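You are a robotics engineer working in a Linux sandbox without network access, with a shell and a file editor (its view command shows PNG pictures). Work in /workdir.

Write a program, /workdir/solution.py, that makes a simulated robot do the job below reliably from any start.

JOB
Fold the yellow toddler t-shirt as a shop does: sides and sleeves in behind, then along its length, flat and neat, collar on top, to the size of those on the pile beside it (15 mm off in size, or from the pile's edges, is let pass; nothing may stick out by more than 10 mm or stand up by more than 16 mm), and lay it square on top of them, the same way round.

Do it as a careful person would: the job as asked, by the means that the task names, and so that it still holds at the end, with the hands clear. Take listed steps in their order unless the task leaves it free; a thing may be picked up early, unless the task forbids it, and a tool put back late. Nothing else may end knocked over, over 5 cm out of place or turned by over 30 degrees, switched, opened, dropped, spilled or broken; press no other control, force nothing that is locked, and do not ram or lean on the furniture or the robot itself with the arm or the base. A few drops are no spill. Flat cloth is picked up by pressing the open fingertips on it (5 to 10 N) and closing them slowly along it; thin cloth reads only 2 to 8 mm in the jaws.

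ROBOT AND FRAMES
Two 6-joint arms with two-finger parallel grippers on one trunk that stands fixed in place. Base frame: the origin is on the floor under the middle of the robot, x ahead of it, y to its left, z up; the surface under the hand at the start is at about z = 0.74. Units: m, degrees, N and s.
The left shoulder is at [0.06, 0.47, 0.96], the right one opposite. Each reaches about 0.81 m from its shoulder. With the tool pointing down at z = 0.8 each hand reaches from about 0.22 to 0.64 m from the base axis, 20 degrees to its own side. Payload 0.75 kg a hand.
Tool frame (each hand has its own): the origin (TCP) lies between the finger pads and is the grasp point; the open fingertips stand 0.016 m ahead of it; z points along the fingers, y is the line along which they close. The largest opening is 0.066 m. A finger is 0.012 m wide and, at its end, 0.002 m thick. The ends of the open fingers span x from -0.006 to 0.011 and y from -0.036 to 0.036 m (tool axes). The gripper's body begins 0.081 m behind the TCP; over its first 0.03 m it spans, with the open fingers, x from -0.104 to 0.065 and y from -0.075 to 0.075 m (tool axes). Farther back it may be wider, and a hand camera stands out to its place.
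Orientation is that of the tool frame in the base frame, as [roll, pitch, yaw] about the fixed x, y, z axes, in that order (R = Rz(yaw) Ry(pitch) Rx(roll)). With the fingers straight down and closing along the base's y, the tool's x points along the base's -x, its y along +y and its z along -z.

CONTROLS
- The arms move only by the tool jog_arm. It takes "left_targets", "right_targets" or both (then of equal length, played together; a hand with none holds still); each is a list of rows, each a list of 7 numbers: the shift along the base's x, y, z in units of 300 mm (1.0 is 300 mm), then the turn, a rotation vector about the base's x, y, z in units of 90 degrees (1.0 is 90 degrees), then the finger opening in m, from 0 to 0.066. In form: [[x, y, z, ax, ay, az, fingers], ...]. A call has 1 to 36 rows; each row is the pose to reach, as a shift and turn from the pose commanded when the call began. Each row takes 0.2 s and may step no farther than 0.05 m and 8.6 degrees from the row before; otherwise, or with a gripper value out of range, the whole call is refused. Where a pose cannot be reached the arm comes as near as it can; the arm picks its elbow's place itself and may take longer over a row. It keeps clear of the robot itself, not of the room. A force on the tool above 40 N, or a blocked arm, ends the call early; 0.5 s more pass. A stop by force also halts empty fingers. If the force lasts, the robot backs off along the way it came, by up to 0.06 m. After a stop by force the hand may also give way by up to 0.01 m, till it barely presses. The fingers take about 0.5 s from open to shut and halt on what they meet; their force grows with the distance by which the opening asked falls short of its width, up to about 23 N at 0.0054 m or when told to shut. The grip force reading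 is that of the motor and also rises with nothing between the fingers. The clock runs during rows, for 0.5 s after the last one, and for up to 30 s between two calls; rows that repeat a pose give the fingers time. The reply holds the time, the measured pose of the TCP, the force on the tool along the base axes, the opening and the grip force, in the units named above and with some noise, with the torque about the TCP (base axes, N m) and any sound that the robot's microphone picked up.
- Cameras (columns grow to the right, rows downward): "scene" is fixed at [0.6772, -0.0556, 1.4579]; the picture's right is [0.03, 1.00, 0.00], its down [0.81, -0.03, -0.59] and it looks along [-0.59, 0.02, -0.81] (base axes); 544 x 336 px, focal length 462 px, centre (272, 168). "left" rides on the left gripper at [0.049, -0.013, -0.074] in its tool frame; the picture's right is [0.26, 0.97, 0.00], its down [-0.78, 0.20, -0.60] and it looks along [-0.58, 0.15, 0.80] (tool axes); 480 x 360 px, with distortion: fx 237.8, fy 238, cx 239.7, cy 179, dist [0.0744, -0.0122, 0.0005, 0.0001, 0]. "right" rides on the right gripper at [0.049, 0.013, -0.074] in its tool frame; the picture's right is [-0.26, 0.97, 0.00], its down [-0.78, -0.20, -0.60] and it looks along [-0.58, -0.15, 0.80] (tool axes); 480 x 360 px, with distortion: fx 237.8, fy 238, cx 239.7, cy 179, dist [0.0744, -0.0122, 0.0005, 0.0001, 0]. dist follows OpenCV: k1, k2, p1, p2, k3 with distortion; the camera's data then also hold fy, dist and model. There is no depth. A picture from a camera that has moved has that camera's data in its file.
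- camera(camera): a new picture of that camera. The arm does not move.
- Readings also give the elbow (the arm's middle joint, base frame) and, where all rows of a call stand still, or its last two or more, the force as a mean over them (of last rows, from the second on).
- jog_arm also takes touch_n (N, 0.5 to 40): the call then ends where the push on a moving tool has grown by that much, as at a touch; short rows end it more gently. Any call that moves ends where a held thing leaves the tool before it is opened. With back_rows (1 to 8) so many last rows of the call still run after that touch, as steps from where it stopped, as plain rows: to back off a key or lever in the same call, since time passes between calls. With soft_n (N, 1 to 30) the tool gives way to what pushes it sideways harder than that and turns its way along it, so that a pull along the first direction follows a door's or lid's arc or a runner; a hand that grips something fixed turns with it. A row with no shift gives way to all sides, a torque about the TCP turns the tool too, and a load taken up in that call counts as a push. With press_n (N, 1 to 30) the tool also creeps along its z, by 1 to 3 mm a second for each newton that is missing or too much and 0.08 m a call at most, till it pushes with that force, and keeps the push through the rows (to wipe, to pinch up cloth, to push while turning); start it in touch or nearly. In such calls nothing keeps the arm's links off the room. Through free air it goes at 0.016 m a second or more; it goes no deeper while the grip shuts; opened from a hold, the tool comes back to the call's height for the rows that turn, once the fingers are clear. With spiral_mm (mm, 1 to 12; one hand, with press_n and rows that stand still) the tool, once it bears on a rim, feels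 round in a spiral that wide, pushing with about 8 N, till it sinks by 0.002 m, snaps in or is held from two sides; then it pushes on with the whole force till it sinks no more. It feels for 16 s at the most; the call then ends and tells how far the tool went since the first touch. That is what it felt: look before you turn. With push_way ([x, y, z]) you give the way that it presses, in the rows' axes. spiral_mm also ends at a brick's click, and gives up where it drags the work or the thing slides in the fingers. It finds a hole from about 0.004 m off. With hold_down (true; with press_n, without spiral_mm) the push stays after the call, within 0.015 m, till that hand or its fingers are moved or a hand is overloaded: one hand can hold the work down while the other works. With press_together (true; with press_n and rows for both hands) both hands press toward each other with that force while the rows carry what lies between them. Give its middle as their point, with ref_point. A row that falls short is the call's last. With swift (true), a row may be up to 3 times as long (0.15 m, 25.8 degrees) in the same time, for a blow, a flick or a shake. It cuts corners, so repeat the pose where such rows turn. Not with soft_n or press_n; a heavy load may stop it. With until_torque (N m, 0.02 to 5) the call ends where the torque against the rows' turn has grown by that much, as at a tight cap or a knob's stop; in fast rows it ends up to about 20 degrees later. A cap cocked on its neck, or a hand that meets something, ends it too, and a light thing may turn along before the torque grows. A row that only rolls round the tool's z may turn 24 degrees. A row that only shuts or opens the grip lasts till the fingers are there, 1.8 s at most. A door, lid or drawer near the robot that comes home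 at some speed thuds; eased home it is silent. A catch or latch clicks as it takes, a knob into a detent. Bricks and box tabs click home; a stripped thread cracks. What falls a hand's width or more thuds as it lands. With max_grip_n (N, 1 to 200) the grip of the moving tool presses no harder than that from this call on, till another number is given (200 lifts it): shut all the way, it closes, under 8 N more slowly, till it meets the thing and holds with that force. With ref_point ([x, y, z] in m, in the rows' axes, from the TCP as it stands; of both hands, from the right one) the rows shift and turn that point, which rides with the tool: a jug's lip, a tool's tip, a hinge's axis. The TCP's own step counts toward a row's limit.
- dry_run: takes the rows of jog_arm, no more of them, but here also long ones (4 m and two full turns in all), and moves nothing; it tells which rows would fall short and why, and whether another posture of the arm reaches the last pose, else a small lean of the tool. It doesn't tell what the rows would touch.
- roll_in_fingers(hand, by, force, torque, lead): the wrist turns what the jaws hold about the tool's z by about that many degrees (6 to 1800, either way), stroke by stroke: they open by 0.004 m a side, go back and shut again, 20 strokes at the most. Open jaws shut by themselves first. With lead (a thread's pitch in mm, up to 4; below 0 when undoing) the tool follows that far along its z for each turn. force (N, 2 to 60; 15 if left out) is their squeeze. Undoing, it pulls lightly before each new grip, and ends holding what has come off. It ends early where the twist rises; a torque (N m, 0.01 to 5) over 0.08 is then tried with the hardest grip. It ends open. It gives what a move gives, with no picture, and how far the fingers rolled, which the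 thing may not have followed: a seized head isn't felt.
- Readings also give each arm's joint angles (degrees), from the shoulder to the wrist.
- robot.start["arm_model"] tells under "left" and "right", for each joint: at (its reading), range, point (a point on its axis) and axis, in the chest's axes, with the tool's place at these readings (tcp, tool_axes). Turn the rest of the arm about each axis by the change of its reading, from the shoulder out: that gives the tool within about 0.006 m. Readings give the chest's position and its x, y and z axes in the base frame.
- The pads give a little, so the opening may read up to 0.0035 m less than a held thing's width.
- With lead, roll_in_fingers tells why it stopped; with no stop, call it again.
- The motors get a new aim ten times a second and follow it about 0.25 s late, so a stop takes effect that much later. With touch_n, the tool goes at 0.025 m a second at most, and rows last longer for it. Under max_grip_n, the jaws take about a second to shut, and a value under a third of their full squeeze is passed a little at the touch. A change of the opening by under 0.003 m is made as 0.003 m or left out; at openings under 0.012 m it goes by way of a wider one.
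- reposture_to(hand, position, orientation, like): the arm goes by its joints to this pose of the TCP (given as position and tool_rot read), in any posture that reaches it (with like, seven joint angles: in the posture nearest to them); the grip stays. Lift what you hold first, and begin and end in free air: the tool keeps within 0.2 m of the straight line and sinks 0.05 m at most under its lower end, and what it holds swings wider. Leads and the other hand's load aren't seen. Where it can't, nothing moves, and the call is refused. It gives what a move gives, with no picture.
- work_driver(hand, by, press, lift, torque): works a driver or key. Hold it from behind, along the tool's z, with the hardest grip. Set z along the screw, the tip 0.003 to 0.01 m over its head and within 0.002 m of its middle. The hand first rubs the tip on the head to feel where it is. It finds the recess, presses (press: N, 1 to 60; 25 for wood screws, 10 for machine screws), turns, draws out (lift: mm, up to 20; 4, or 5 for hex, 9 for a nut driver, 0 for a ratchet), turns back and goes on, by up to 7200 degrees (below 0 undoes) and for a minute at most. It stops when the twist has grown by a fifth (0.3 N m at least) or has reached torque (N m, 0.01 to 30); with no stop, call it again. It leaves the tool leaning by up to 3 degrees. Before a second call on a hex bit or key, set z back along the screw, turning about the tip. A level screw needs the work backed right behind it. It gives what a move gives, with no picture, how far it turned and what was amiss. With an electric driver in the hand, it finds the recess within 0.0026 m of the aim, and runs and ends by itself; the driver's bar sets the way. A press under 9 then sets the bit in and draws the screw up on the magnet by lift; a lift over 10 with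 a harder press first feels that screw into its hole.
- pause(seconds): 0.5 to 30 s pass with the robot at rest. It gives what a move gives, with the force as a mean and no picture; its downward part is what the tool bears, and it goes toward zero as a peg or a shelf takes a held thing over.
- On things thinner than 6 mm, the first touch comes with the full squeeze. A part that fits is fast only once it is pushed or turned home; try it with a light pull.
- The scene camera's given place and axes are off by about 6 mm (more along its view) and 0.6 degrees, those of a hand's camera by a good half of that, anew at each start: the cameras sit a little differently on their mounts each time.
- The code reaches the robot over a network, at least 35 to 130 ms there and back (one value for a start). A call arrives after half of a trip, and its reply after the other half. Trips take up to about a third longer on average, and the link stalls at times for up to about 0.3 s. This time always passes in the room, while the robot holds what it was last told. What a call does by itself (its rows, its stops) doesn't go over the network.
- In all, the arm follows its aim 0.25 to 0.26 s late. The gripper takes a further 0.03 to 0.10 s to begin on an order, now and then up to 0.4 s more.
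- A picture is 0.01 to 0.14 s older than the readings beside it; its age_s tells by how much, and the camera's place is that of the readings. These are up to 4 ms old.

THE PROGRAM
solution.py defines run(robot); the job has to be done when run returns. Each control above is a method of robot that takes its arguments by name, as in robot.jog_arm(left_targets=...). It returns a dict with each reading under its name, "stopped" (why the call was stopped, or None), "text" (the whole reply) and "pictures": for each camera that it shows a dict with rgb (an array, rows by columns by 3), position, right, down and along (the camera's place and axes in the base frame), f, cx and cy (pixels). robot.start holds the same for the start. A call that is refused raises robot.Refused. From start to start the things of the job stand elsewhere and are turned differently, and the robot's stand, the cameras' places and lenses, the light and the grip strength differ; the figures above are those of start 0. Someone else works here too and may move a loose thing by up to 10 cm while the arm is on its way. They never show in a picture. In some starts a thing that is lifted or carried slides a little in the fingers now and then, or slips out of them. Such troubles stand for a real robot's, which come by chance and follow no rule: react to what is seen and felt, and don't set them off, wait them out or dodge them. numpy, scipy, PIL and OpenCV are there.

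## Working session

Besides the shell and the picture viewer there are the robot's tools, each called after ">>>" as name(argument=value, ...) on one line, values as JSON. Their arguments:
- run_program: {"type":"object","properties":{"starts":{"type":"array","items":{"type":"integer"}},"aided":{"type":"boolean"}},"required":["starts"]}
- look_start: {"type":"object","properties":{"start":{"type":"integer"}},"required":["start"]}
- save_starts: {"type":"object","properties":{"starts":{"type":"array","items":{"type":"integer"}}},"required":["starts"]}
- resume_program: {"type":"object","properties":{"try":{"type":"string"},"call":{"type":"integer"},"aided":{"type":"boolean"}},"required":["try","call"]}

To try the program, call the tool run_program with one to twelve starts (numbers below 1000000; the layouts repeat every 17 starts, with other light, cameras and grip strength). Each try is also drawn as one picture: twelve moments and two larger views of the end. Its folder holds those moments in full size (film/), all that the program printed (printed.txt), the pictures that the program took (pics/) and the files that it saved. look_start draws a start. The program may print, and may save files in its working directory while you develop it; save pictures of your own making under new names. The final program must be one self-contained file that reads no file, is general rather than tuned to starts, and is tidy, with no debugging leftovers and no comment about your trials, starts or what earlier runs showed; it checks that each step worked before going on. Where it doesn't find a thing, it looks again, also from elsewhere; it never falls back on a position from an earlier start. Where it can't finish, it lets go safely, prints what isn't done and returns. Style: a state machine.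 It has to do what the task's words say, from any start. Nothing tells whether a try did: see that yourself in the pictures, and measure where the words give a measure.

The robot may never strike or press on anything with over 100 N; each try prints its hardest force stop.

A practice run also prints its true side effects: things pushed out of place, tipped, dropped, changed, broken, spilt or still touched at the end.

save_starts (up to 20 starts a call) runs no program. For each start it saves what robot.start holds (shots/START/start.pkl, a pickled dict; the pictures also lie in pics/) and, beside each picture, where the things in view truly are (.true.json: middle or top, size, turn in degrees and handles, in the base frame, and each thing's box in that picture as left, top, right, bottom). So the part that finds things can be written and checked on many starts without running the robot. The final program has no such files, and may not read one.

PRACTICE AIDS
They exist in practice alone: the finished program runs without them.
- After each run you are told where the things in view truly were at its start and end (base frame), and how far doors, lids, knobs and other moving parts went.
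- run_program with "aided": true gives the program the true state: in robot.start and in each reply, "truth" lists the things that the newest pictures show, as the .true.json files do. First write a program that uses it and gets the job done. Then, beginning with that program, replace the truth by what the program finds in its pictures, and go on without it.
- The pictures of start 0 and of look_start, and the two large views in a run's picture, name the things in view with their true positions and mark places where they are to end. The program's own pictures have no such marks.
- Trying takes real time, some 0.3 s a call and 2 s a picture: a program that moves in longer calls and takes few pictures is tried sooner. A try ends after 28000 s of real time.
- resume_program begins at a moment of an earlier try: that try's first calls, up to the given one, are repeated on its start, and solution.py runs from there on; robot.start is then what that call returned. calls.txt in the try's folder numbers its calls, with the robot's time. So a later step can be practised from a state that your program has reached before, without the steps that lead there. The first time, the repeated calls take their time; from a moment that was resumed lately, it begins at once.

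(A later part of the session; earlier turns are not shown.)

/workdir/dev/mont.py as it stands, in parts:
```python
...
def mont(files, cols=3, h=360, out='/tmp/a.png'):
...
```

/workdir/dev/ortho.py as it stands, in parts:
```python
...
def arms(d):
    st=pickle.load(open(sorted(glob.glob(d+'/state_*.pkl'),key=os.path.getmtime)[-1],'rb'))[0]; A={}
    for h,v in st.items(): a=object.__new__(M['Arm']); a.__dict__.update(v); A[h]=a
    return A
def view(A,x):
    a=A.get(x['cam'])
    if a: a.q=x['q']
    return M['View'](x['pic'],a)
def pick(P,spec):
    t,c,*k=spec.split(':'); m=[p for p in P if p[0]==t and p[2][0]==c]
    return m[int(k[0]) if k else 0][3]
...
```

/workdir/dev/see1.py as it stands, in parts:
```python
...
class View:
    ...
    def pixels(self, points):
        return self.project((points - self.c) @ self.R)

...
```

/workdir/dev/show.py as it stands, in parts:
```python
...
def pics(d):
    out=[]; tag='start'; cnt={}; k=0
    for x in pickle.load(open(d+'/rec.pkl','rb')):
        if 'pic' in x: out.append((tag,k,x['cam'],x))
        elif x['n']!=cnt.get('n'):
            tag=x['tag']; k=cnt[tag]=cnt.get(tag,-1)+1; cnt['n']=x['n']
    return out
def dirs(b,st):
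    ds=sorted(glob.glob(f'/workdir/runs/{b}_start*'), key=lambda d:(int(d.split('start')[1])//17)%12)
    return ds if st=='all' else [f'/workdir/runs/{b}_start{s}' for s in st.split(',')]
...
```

```bash
cd /workdir/runs; for s in 205 225 245 265 285 305 308 391; do d=007_start$s; echo "=== $d var $(( (s/17)%12 ))"; sed -n '/saved drag/,$p' $d/log.txt | grep -E "TRUTH|PINCH|shut\]" | sed 's/ c \[.*//' | cut -c1-150 | grep -v "shut\]" | uniq | sed -n 1,14p; done 2>&1; for s in 409 425 463 556; do echo "=== $s"; sed -n '/saved drag/,/saved sides/p' 012_start$s/log.txt | grep -E "TRUTH|PINCH" | sed 's/ c \[.*//' | cut -c1-150; done
```

```text
=== 007_start205 var 0
    TRUTH [[0.273, -0.15, 0.742], [0.276, 0.151, 0.742], [0.585, 0.222, 0.742], [0.582, -0.226, 0.742]] neck [0.657, -0.004, 0.742] top 0.748
    PINCH hem {'left': 0.0}
    TRUTH [[0.271, -0.146, 0.742], [0.279, 0.15, 0.742], [0.585, 0.222, 0.742], [0.578, -0.228, 0.742]] neck [0.657, -0.004, 0.742] top 0.748
    PINCH sleeve {'left': 0.0022}
    TRUTH [[0.272, -0.146, 0.742], [0.274, 0.054, 0.748], [0.577, -0.04, 0.763], [0.578, -0.228, 0.742]] neck [0.658, -0.001, 0.742] top 0.776
    TRUTH [[0.275, -0.146, 0.742], [0.274, 0.054, 0.748], [0.571, -0.056, 0.755], [0.578, -0.224, 0.742]] neck [0.658, 0.003, 0.742] top 0.762
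    PINCH hem {'right': 0.0021}
    TRUTH [[0.286, -0.047, 0.756], [0.273, 0.051, 0.748], [0.57, -0.057, 0.755], [0.556, -0.217, 0.742]] neck [0.658, 0.002, 0.742] top 0.764
    TRUTH [[0.287, -0.051, 0.754], [0.273, 0.051, 0.748], [0.57, -0.057, 0.755], [0.557, -0.217, 0.742]] neck [0.658, 0.002, 0.742] top 0.766
    PINCH sleeve {'right': 0.0}
    TRUTH [[0.286, -0.052, 0.754], [0.273, 0.051, 0.748], [0.57, -0.057, 0.755], [0.558, -0.218, 0.741]] neck [0.657, 0.0, 0.742] top 0.765
    TRUTH [[0.286, -0.052, 0.754], [0.275, 0.053, 0.748], [0.569, -0.063, 0.753], [0.558, -0.218, 0.741]] neck [0.658, -0.003, 0.742] top 0.765
=== 007_start225 var 1
    TRUTH [[0.266, -0.14, 0.742], [0.277, 0.161, 0.742], [0.586, 0.226, 0.742], [0.572, -0.225, 0.742]] neck [0.654, -0.003, 0.742] top 0.748
    PINCH hem {'left': 0.0042}
    TRUTH [[0.262, -0.133, 0.742], [0.283, 0.068, 0.756], [0.562, 0.222, 0.742], [0.565, -0.227, 0.741]] neck [0.654, -0.001, 0.742] top 0.768
    TRUTH [[0.262, -0.133, 0.742], [0.288, 0.066, 0.754], [0.562, 0.222, 0.741], [0.565, -0.227, 0.741]] neck [0.654, -0.001, 0.742] top 0.768
    PINCH sleeve {'left': 0.0024}
    TRUTH [[0.262, -0.133, 0.742], [0.291, 0.056, 0.754], [0.576, -0.034, 0.76], [0.565, -0.227, 0.742]] neck [0.652, 0.0, 0.742] top 0.774
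    TRUTH [[0.266, -0.135, 0.742], [0.29, 0.056, 0.754], [0.571, -0.039, 0.765], [0.567, -0.221, 0.741]] neck [0.652, 0.005, 0.742] top 0.774
    PINCH hem {'right': 0.0024}
    TRUTH [[0.278, -0.046, 0.755], [0.286, 0.05, 0.754], [0.567, -0.04, 0.765], [0.543, -0.213, 0.742]] neck [0.65, 0.003, 0.742] top 0.774
    TRUTH [[0.28, -0.045, 0.758], [0.286, 0.05, 0.754], [0.567, -0.04, 0.765], [0.543, -0.213, 0.742]] neck [0.65, 0.003, 0.742] top 0.774
    PINCH sleeve {'right': 0.0021}
    TRUTH [[0.28, -0.034, 0.75], [0.286, 0.05, 0.754], [0.569, -0.028, 0.758], [0.578, 0.039, 0.75]] neck [0.648, 0.001, 0.742] top 0.774
    TRUTH [[0.28, -0.033, 0.75], [0.288, 0.053, 0.754], [0.567, -0.038, 0.759], [0.575, 0.032, 0.759]] neck [0.649, -0.006, 0.742] top 0.774
=== 007_start245 var 2
    TRUTH [[0.272, -0.139, 0.742], [0.277, 0.162, 0.742], [0.587, 0.229, 0.742], [0.579, -0.218, 0.742]] neck [0.655, 0.009, 0.742] top 0.75
    PINCH hem {'left': 0.0212}
    TRUTH [[0.272, -0.139, 0.742], [0.277, 0.162, 0.742], [0.587, 0.229, 0.742], [0.579, -0.218, 0.742]] neck [0.655, 0.009, 0.742] top 0.75
    PINCH sleeve {'left': 0.0022}
    TRUTH [[0.272, -0.138, 0.742], [0.274, 0.095, 0.747], [0.571, -0.03, 0.75], [0.579, -0.218, 0.742]] neck [0.656, 0.009, 0.742] top 0.762
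    TRUTH [[0.276, -0.138, 0.742], [0.273, 0.095, 0.747], [0.573, -0.022, 0.749], [0.581, -0.212, 0.741]] neck [0.657, 0.017, 0.742] top 0.761
    PINCH hem {'right': 0.0261}
    TRUTH [[0.276, -0.138, 0.742], [0.273, 0.095, 0.747], [0.573, -0.022, 0.749], [0.581, -0.212, 0.741]] neck [0.657, 0.017, 0.742] top 0.761
    PINCH sleeve {'right': 0.0007}
    TRUTH [[0.272, -0.049, 0.747], [0.273, 0.093, 0.747], [0.572, -0.023, 0.746], [0.569, 0.037, 0.764]] neck [0.656, 0.015, 0.742] top 0.772
    TRUTH [[0.272, -0.048, 0.747], [0.274, 0.094, 0.747], [0.571, -0.032, 0.746], [0.572, 0.033, 0.767]] neck [0.656, 0.006, 0.742] top 0.769
=== 007_start265 var 3
    TRUTH [[0.298, -0.203, 0.742], [0.257, 0.094, 0.742], [0.55, 0.215, 0.742], [0.601, -0.24, 0.741]] neck [0.655, -0.005, 0.742] top 0.754
    PINCH hem {'left': 0.0}
    TRUTH [[0.289, -0.195, 0.742], [0.265, 0.102, 0.748], [0.551, 0.215, 0.742], [0.601, -0.24, 0.741]] neck [0.655, -0.005, 0.742] top 0.753
    PINCH sleeve {'left': 0.0024}
    TRUTH [[0.291, -0.195, 0.742], [0.305, 0.079, 0.753], [0.578, -0.051, 0.764], [0.603, -0.238, 0.742]] neck [0.654, -0.001, 0.742] top 0.775
    TRUTH [[0.293, -0.194, 0.742], [0.304, 0.08, 0.753], [0.577, -0.057, 0.755], [0.605, -0.23, 0.742]] neck [0.651, 0.005, 0.742] top 0.765
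    PINCH hem {'right': 0.0}
    TRUTH [[0.304, -0.201, 0.742], [0.297, 0.071, 0.753], [0.577, -0.059, 0.755], [0.606, -0.232, 0.741]] neck [0.65, 0.007, 0.742] top 0.765
    PINCH sleeve {'right': 0.0021}
    TRUTH [[0.283, -0.119, 0.748], [0.3, 0.07, 0.753], [0.577, -0.048, 0.757], [0.576, 0.027, 0.747]] neck [0.652, -0.002, 0.742] top 0.766
    TRUTH [[0.283, -0.118, 0.748], [0.304, 0.071, 0.753], [0.578, -0.057, 0.756], [0.574, 0.016, 0.755]] neck [0.654, -0.008, 0.742] top 0.765
=== 007_start285 var 4
    TRUTH [[0.279, -0.148, 0.742], [0.284, 0.153, 0.742], [0.587, 0.228, 0.742], [0.585, -0.232, 0.742]] neck [0.664, -0.002, 0.742] top 0.748
    PINCH hem {'left': 0.0031}
    TRUTH [[0.275, -0.137, 0.742], [0.339, 0.13, 0.751], [0.542, 0.206, 0.742], [0.578, -0.228, 0.742]] neck [0.662, 0.001, 0.742] top 0.766
    TRUTH [[0.274, -0.138, 0.742], [0.335, 0.137, 0.75], [0.543, 0.206, 0.742], [0.578, -0.227, 0.743]] neck [0.662, 0.001, 0.742] top 0.768
    PINCH sleeve {'left': 0.0024}
    TRUTH [[0.274, -0.138, 0.742], [0.339, 0.124, 0.752], [0.584, -0.036, 0.762], [0.578, -0.227, 0.742]] neck [0.66, 0.003, 0.742] top 0.77
    TRUTH [[0.274, -0.138, 0.742], [0.339, 0.125, 0.752], [0.579, -0.056, 0.755], [0.578, -0.227, 0.742]] neck [0.66, 0.003, 0.742] top 0.763
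    PINCH hem {'right': 0.0024}
    TRUTH [[0.3, -0.082, 0.785], [0.335, 0.118, 0.752], [0.577, -0.057, 0.755], [0.536, -0.207, 0.742]] neck [0.657, -0.001, 0.742] top 0.785
    TRUTH [[0.295, -0.094, 0.774], [0.335, 0.118, 0.752], [0.577, -0.057, 0.755], [0.536, -0.207, 0.741]] neck [0.657, -0.001, 0.742] top 0.775
    PINCH sleeve {'right': 0.0026}
    TRUTH [[0.324, -0.12, 0.749], [0.335, 0.118, 0.752], [0.578, -0.058, 0.751], [0.58, 0.033, 0.757]] neck [0.657, -0.002, 0.742] top 0.771
    TRUTH [[0.323, -0.121, 0.748], [0.337, 0.118, 0.752], [0.578, -0.066, 0.75], [0.576, 0.036, 0.761]] neck [0.659, -0.008, 0.742] top 0.77
=== 007_start305 var 5
    PINCH both {'left': 0.0348, 'right': 0.0304}
    TRUTH [[0.293, -0.193, 0.742], [0.269, 0.107, 0.742], [0.569, 0.21, 0.742], [0.6, -0.248, 0.741]] neck [0.662, -0.014, 0.742] top 0.748
=== 007_start308 var 6
    PINCH both {'left': 0.0015, 'right': 0.0}
    TRUTH [[0.281, -0.165, 0.742], [0.275, 0.045, 0.748], [0.573, -0.038, 0.763], [0.588, -0.234, 0.742]] neck [0.659, -0.002, 0.742] top 0.767
    TRUTH [[0.283, -0.165, 0.742], [0.275, 0.045, 0.748], [0.569, -0.035, 0.761], [0.591, -0.227, 0.741]] neck [0.658, 0.003, 0.742] top 0.765
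=== 007_start391 var 11
    TRUTH [[0.273, -0.142, 0.742], [0.282, 0.159, 0.742], [0.591, 0.228, 0.742], [0.577, -0.23, 0.742]] neck [0.661, -0.002, 0.742] top 0.748
    PINCH hem {'left': 0.0}
    TRUTH [[0.272, -0.141, 0.742], [0.287, 0.155, 0.742], [0.591, 0.228, 0.742], [0.577, -0.23, 0.742]] neck [0.661, -0.002, 0.742] top 0.751
    PINCH sleeve {'left': 0.0017}
    TRUTH [[0.274, -0.14, 0.742], [0.283, 0.065, 0.749], [0.581, -0.036, 0.762], [0.577, -0.227, 0.742]] neck [0.662, 0.0, 0.742] top 0.767
    TRUTH [[0.278, -0.14, 0.742], [0.283, 0.065, 0.748], [0.576, -0.031, 0.764], [0.58, -0.22, 0.741]] neck [0.662, 0.006, 0.742] top 0.766
    PINCH hem {'right': 0.0}
    TRUTH [[0.281, -0.136, 0.742], [0.283, 0.065, 0.748], [0.576, -0.031, 0.764], [0.58, -0.22, 0.741]] neck [0.662, 0.006, 0.742] top 0.766
    PINCH sleeve {'right': 0.002}
    TRUTH [[0.279, -0.137, 0.742], [0.283, 0.065, 0.749], [0.576, -0.039, 0.762], [0.552, -0.04, 0.755]] neck [0.661, 0.001, 0.742] top 0.766
=== 409
    PINCH hem {'left': 0.0026}
    TRUTH [[0.278, -0.154, 0.742], [0.281, 0.063, 0.76], [0.549, 0.218, 0.742], [0.585, -0.228, 0.742]] neck [0.659, 0.005, 0.742] top 0.769
    TRUTH [[0.278, -0.154, 0.742], [0.289, 0.038, 0.755], [0.549, 0.218, 0.742], [0.585, -0.228, 0.742]] neck [0.659, 0.005, 0.742] top 0.768
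    PINCH sleeve {'left': 0.0028}
    TRUTH [[0.278, -0.155, 0.742], [0.294, 0.03, 0.751], [0.585, -0.023, 0.76], [0.587, -0.227, 0.742]] neck [0.657, 0.006, 0.742] top 0.774
    TRUTH [[0.281, -0.155, 0.742], [0.302, 0.031, 0.752], [0.586, -0.045, 0.763], [0.589, -0.229, 0.741]] neck [0.663, -0.009, 0.742] top 0.774
    PINCH hem {'right': 0.0032}
    TRUTH [[0.282, -0.069, 0.755], [0.3, 0.028, 0.752], [0.58, -0.051, 0.761], [0.557, -0.233, 0.742]] neck [0.661, -0.015, 0.742] top 0.773
    TRUTH [[0.286, -0.065, 0.753], [0.3, 0.028, 0.752], [0.58, -0.051, 0.761], [0.557, -0.233, 0.741]] neck [0.661, -0.015, 0.742] top 0.773
    PINCH sleeve {'right': 0.0027}
    TRUTH [[0.287, -0.042, 0.749], [0.3, 0.028, 0.752], [0.58, -0.042, 0.757], [0.589, 0.019, 0.768]] neck [0.658, -0.019, 0.742] top 0.775
    TRUTH [[0.287, -0.042, 0.747], [0.3, 0.028, 0.752], [0.58, -0.044, 0.757], [0.588, 0.037, 0.759]] neck [0.658, -0.019, 0.742] top 0.773
=== 425
    PINCH hem {'left': 0.0027}
    TRUTH [[0.282, -0.155, 0.742], [0.279, 0.058, 0.754], [0.554, 0.22, 0.743], [0.59, -0.229, 0.742]] neck [0.662, 0.004, 0.742] top 0.763
    TRUTH [[0.282, -0.155, 0.742], [0.282, 0.06, 0.769], [0.552, 0.22, 0.742], [0.59, -0.229, 0.742]] neck [0.662, 0.004, 0.742] top 0.769
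    PINCH sleeve {'left': 0.0}
    PINCH sleeve {'left': 0.0024}
    TRUTH [[0.283, -0.156, 0.742], [0.276, 0.067, 0.758], [0.577, -0.026, 0.75], [0.594, -0.225, 0.742]] neck [0.658, 0.009, 0.742] top 0.774
    TRUTH [[0.285, -0.158, 0.742], [0.277, 0.05, 0.749], [0.574, -0.05, 0.751], [0.594, -0.224, 0.742]] neck [0.662, 0.004, 0.742] top 0.76
    PINCH hem {'right': 0.0}
    PINCH hem {'right': 0.0027}
    TRUTH [[0.287, -0.062, 0.759], [0.276, 0.047, 0.749], [0.573, -0.051, 0.751], [0.562, -0.216, 0.742]] neck [0.661, 0.002, 0.742] top 0.766
    TRUTH [[0.287, -0.064, 0.756], [0.276, 0.047, 0.749], [0.573, -0.051, 0.751], [0.562, -0.217, 0.742]] neck [0.661, 0.002, 0.742] top 0.766
    PINCH sleeve {'right': 0.0027}
    TRUTH [[0.288, -0.051, 0.755], [0.276, 0.046, 0.749], [0.571, -0.05, 0.752], [0.589, 0.017, 0.768]] neck [0.659, -0.001, 0.742] top 0.772
    TRUTH [[0.287, -0.052, 0.755], [0.276, 0.047, 0.749], [0.571, -0.051, 0.751], [0.585, 0.035, 0.761]] neck [0.659, -0.001, 0.742] top 0.766
=== 463
    PINCH hem {'left': 0.0019}
    TRUTH [[0.276, -0.146, 0.742], [0.294, 0.053, 0.762], [0.571, 0.216, 0.743], [0.58, -0.236, 0.742]] neck [0.664, -0.007, 0.742] top 0.766
    TRUTH [[0.276, -0.146, 0.742], [0.288, 0.08, 0.767], [0.571, 0.216, 0.742], [0.58, -0.236, 0.742]] neck [0.664, -0.007, 0.742] top 0.767
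    PINCH sleeve {'left': 0.0028}
    TRUTH [[0.276, -0.146, 0.742], [0.286, 0.061, 0.747], [0.573, -0.018, 0.783], [0.581, -0.235, 0.742]] neck [0.662, -0.006, 0.742] top 0.784
    TRUTH [[0.261, -0.145, 0.742], [0.286, 0.061, 0.747], [0.545, -0.09, 0.76], [0.558, -0.252, 0.742]] neck [0.649, -0.034, 0.742] top 0.768
    PINCH hem {'right': 0.0022}
    TRUTH [[0.289, -0.06, 0.753], [0.278, 0.056, 0.748], [0.545, -0.09, 0.76], [0.548, -0.254, 0.742]] neck [0.649, -0.034, 0.742] top 0.767
    TRUTH [[0.3, -0.04, 0.762], [0.278, 0.056, 0.748], [0.545, -0.09, 0.76], [0.548, -0.254, 0.741]] neck [0.649, -0.034, 0.742] top 0.769
    PINCH sleeve {'right': 0.0028}
    TRUTH [[0.32, -0.011, 0.746], [0.278, 0.056, 0.748], [0.544, -0.086, 0.758], [0.579, 0.0, 0.781]] neck [0.648, -0.039, 0.742] top 0.781
    TRUTH [[0.32, -0.011, 0.746], [0.278, 0.056, 0.748], [0.544, -0.088, 0.757], [0.588, 0.026, 0.768]] neck [0.648, -0.039, 0.742] top 0.778
=== 556
    PINCH hem {'left': 0.0026}
    TRUTH [[0.28, -0.132, 0.742], [0.299, 0.076, 0.762], [0.575, 0.227, 0.742], [0.584, -0.223, 0.743]] neck [0.67, 0.005, 0.742] top 0.77
    TRUTH [[0.28, -0.132, 0.742], [0.302, 0.078, 0.756], [0.575, 0.227, 0.742], [0.584, -0.223, 0.743]] neck [0.67, 0.005, 0.742] top 0.767
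    PINCH sleeve {'left': 0.0024}
    TRUTH [[0.28, -0.132, 0.742], [0.3, 0.067, 0.751], [0.585, -0.022, 0.78], [0.584, -0.223, 0.742]] neck [0.668, 0.006, 0.742] top 0.785
    TRUTH [[0.28, -0.132, 0.742], [0.3, 0.068, 0.751], [0.571, -0.03, 0.773], [0.584, -0.223, 0.742]] neck [0.668, 0.006, 0.742] top 0.773
    PINCH hem {'right': 0.0034}
    TRUTH [[0.292, -0.053, 0.754], [0.298, 0.065, 0.751], [0.57, -0.031, 0.773], [0.567, -0.215, 0.742]] neck [0.668, 0.004, 0.742] top 0.773
    TRUTH [[0.296, -0.054, 0.751], [0.298, 0.065, 0.751], [0.57, -0.031, 0.773], [0.568, -0.216, 0.741]] neck [0.668, 0.004, 0.742] top 0.773
    PINCH sleeve {'right': 0.0026}
    TRUTH [[0.29, -0.052, 0.75], [0.298, 0.065, 0.751], [0.561, -0.022, 0.759], [0.583, 0.028, 0.788]] neck [0.665, 0.0, 0.742] top 0.791
    TRUTH [[0.29, -0.053, 0.75], [0.298, 0.065, 0.751], [0.56, -0.025, 0.759], [0.579, 0.036, 0.777]] neck [0.665, 0.0, 0.742] top 0.777
```

```bash
cd /workdir/dev; python3 show.py 012 425,481,556,517 4 360 "edge shut:l" lift:l :r:2 :r:3
```

```text
(no output)
```

View /tmp/a.png

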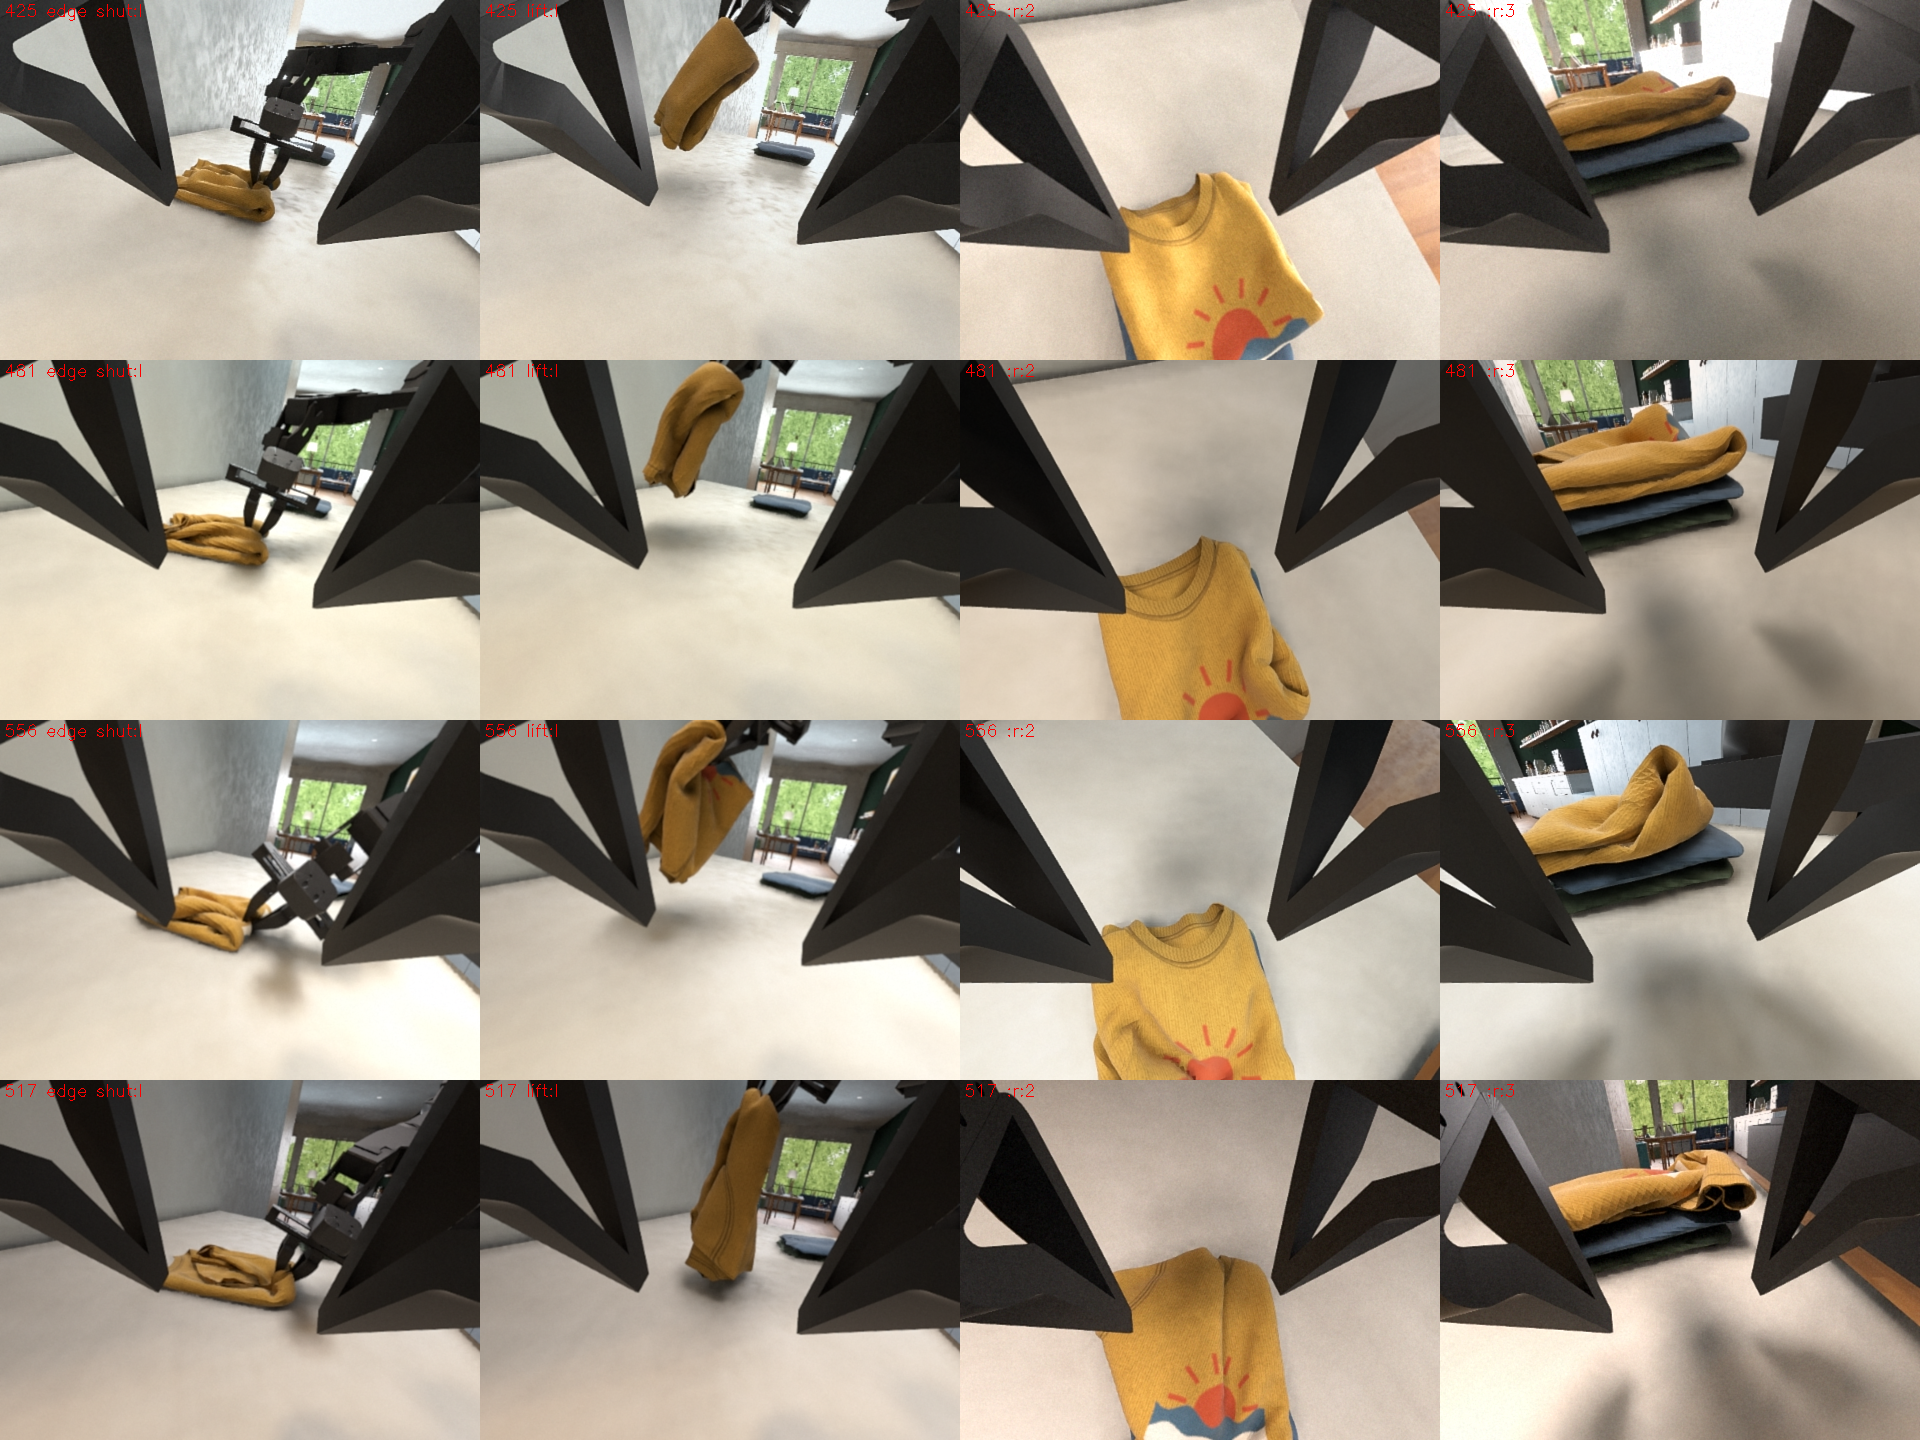

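```bash
cd /workdir/dev; cat > /tmp/z.py <<'E'
import sys; sys.path.insert(0,'/workdir/dev')
from show import *; from ortho import *
ims=[]
for d in dirs('012','425,481,556'):
    P=pics(d); A=arms(d)
    for spec in ['edge shut:s','lift:s','carry:s','lay:s',':s']:
        x=pick(P,spec); v=view(A,x); t=x['truth']; t=t['things'] if isinstance(t,dict) else t
        c=[q for q in t if 'yellow' in q['name']][0]['centre']; u,w=v.pixels(np.array(c)).astype(int)
        im=cv2.getRectSubPix(x['pic']['rgb'],(150,150),(float(u),float(w)))[...,::-1]
        im=cv2.resize(im,(390,390),interpolation=cv2.INTER_CUBIC); cv2.putText(im,d[-3:]+' '+spec,(4,16),0,0.55,(0,0,255),1); ims.append(im)
mont(ims,5,390)
E
python3 /tmp/z.py; for s in 481 556; do sed -n '/saved hem/,$p' ../runs/012_start$s/log.txt | grep -E "TRUTH|PINCH|PACK|RESULT|IK|reach" | cut -c1-260; done
```

```text
    TRUTH [[0.335, -0.096, 0.745], [0.317, 0.029, 0.753], [0.581, -0.039, 0.757], [0.576, 0.042, 0.757]] neck [0.664, 0.003, 0.742] top 0.766 c [0.49, -0.015, 0.747] box [[0.644, 0.086, 0.75], [0.317, 0.06, 0.743], [0.34, -0.121, 0.747], [0.669, -0.075, 0.743]
    TRUTH [[0.463, -0.072, 0.899], [0.446, 0.037, 0.904], [0.535, -0.041, 0.757], [0.527, 0.039, 0.757]] neck [0.617, 0.004, 0.742] top 0.916 c [0.488, -0.014, 0.784] box [[0.593, 0.086, 0.75], [0.43, 0.06, 0.757], [0.448, -0.107, 0.761], [0.625, -0.074, 0.743
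    TRUTH [[0.589, -0.047, 0.769], [0.572, 0.061, 0.77], [0.538, -0.042, 0.753], [0.531, 0.04, 0.748]] neck [0.617, 0.004, 0.742] top 0.794 c [0.526, -0.008, 0.754] box [[0.592, 0.087, 0.745], [0.439, 0.054, 0.757], [0.471, -0.105, 0.757], [0.621, -0.081, 0.74
    TRUTH [[0.649, -0.02, 0.743], [0.621, 0.054, 0.763], [0.537, -0.042, 0.753], [0.531, 0.04, 0.749]] neck [0.617, 0.004, 0.742] top 0.789 c [0.528, -0.007, 0.753] box [[0.613, 0.08, 0.754], [0.439, 0.055, 0.756], [0.47, -0.105, 0.755], [0.621, -0.081, 0.749]
    TRUTH [[0.649, -0.02, 0.743], [0.621, 0.054, 0.763], [0.537, -0.042, 0.753], [0.531, 0.04, 0.749]] neck [0.617, 0.004, 0.742] top 0.789 c [0.528, -0.007, 0.753] box [[0.613, 0.08, 0.754], [0.439, 0.055, 0.756], [0.47, -0.105, 0.755], [0.621, -0.081, 0.749]
    PACK [ 0.4587 -0.0201  0.1241  0.1722  0.1698] 0.63
    PINCH edge {'right': 0.0089}
    TRUTH [[0.651, -0.02, 0.742], [0.625, 0.055, 0.762], [0.541, -0.039, 0.753], [0.536, 0.042, 0.749]] neck [0.621, 0.005, 0.742] top 0.787 c [0.535, -0.005, 0.753] box [[0.616, 0.082, 0.755], [0.444, 0.047, 0.755], [0.471, -0.09, 0.753], [0.625, -0.08, 0.749
    TRUTH [[0.629, -0.025, 0.819], [0.605, 0.062, 0.836], [0.572, -0.029, 0.905], [0.563, 0.035, 0.921]] neck [0.605, 0.018, 0.833] top 0.996 c [0.574, 0.0, 0.922] box [[0.599, 0.092, 0.85], [0.499, 0.032, 0.962], [0.551, -0.085, 0.96], [0.644, -0.027, 0.832]]
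    TRUTH [[0.537, -0.432, 0.813], [0.532, -0.515, 0.808], [0.586, -0.441, 0.906], [0.563, -0.508, 0.908]] neck [0.568, -0.469, 0.819] top 0.994 c [0.569, -0.474, 0.916] box [[0.525, -0.423, 0.846], [0.513, -0.536, 0.822], [0.616, -0.54, 0.949], [0.608, -0.406
   IK miss right 0.0207 [  7.   6. 143. -80.   6. 175.]
   IK miss right 0.0746 [  7.   6. 146. -95.   7. 175.]
   IK miss right 0.1247 [   8.    5.  148. -108.    7.  175.]
   IK miss right 0.1247 [   8.    5.  148. -108.    7.  175.]
    TRUTH [[0.524, -0.406, 0.798], [0.535, -0.509, 0.785], [0.442, -0.417, 0.808], [0.444, -0.496, 0.79]] neck [0.532, -0.45, 0.796] top 0.85 c [0.438, -0.455, 0.799] box [[0.373, -0.382, 0.809], [0.412, -0.526, 0.811], [0.527, -0.535, 0.784], [0.525, -0.385, 
   IK miss right 0.1247 [   8.    5.  148. -108.    7.  175.]
   IK miss right 0.1422 [   9.    4.  151. -113.    8.  175.]
   IK miss right 0.1565 [  10.    2.  153. -116.    9.  175.]
   IK miss right 0.1677 [  11.    1.  155. -118.    9.  175.]
   IK miss right 0.0093 [ 11.  -6. 154. -73.   9. 175.]
    TRUTH [[0.525, -0.403, 0.798], [0.535, -0.509, 0.785], [0.444, -0.416, 0.808], [0.443, -0.497, 0.792]] neck [0.533, -0.45, 0.794] top 0.846 c [0.433, -0.456, 0.797] box [[0.526, -0.383, 0.801], [0.351, -0.377, 0.804], [0.383, -0.525, 0.833], [0.527, -0.536
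    RESULT top 0.066 corners [[84, 82, 21], [-91, 70, 24], [-44, -74, 53], [101, -70, 4]] neck [98, 16, 14] own [[85, 62, 18], [106, -42, 5], [6, 41, 28], [13, -40, 12]]
    TRUTH [[0.308, -0.05, 0.755], [0.307, 0.061, 0.759], [0.55, -0.028, 0.759], [0.567, 0.035, 0.774]] neck [0.658, -0.001, 0.742] top 0.775 c [0.481, 0.003, 0.747] box [[0.304, 0.101, 0.75], [0.306, -0.086, 0.75], [0.645, -0.087, 0.747], [0.658, 0.076, 0.747]
    TRUTH [[0.445, -0.042, 0.922], [0.442, 0.048, 0.921], [0.51, -0.025, 0.759], [0.526, 0.038, 0.775]] neck [0.618, 0.002, 0.742] top 0.928 c [0.48, 0.004, 0.784] box [[0.425, 0.078, 0.897], [0.422, -0.081, 0.753], [0.605, -0.084, 0.746], [0.617, 0.079, 0.748
    TRUTH [[0.586, -0.046, 0.796], [0.586, 0.048, 0.793], [0.512, -0.025, 0.756], [0.534, 0.04, 0.754]] neck [0.618, 0.002, 0.742] top 0.803 c [0.52, 0.005, 0.756] box [[0.451, 0.091, 0.753], [0.445, -0.082, 0.752], [0.605, -0.085, 0.745], [0.617, 0.08, 0.747]
   IK miss left 0.0126 [  23.   70.   38.   56.   51. -110.]
   IK miss right 0.0068 [  24.   70.   38.   53.   53. -102.]
   IK miss right 0.0223 [  24.   70.   38.   59.   51. -110.]
    TRUTH [[0.624, -0.019, 0.743], [0.601, 0.058, 0.782], [0.511, -0.025, 0.756], [0.531, 0.04, 0.755]] neck [0.618, 0.002, 0.742] top 0.793 c [0.52, 0.006, 0.754] box [[0.617, 0.08, 0.747], [0.45, 0.091, 0.752], [0.444, -0.082, 0.749], [0.605, -0.084, 0.745]]
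    TRUTH [[0.624, -0.019, 0.743], [0.601, 0.058, 0.782], [0.511, -0.025, 0.756], [0.531, 0.04, 0.755]] neck [0.618, 0.002, 0.742] top 0.793 c [0.52, 0.006, 0.754] box [[0.617, 0.08, 0.747], [0.45, 0.091, 0.752], [0.444, -0.082, 0.749], [0.605, -0.084, 0.745]]
    PACK [ 0.4412  0.007  -0.03    0.1774  0.1732] 0.60
    PINCH edge 0.008
    TRUTH [[0.641, -0.028, 0.744], [0.62, 0.063, 0.782], [0.529, -0.024, 0.756], [0.55, 0.038, 0.755]] neck [0.637, -0.005, 0.742] top 0.787 c [0.54, 0.007, 0.753] box [[0.475, 0.088, 0.747], [0.457, -0.065, 0.743], [0.618, -0.09, 0.746], [0.643, 0.072, 0.747]
    TRUTH [[0.587, 0.013, 0.804], [0.604, 0.064, 0.844], [0.563, 0.001, 0.918], [0.576, 0.068, 0.931]] neck [0.574, 0.066, 0.828] top 1.004 c [0.56, 0.03, 0.919] box [[0.552, 0.105, 0.913], [0.491, -0.028, 0.947], [0.564, -0.03, 0.892], [0.621, 0.084, 0.849]]
    TRUTH [[0.523, -0.395, 0.812], [0.479, -0.446, 0.827], [0.528, -0.424, 0.928], [0.485, -0.477, 0.914]] neck [0.498, -0.441, 0.822] top 1.006 c [0.512, -0.457, 0.919] box [[0.499, -0.385, 0.825], [0.449, -0.448, 0.831], [0.514, -0.528, 0.978], [0.587, -0.45
    TRUTH [[0.508, -0.381, 0.788], [0.445, -0.446, 0.805], [0.398, -0.357, 0.789], [0.371, -0.42, 0.8]] neck [0.461, -0.442, 0.797] top 0.855 c [0.386, -0.393, 0.8] box [[0.366, -0.329, 0.806], [0.312, -0.428, 0.811], [0.43, -0.5, 0.783], [0.508, -0.381, 0.788
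    TRUTH [[0.512, -0.379, 0.782], [0.448, -0.449, 0.798], [0.402, -0.357, 0.79], [0.376, -0.422, 0.799]] neck [0.465, -0.446, 0.791] top 0.854 c [0.386, -0.391, 0.798] box [[0.364, -0.317, 0.815], [0.293, -0.427, 0.815], [0.431, -0.502, 0.777], [0.512, -0.379
    RESULT top 0.074 corners [[-49, 64, 35], [-63, -67, 35], [94, -71, -3], [111, 76, 2]] neck [99, -6, 11] own [[111, 76, 2], [86, -16, 18], [3, 45, 10], [9, -25, 19]]
```

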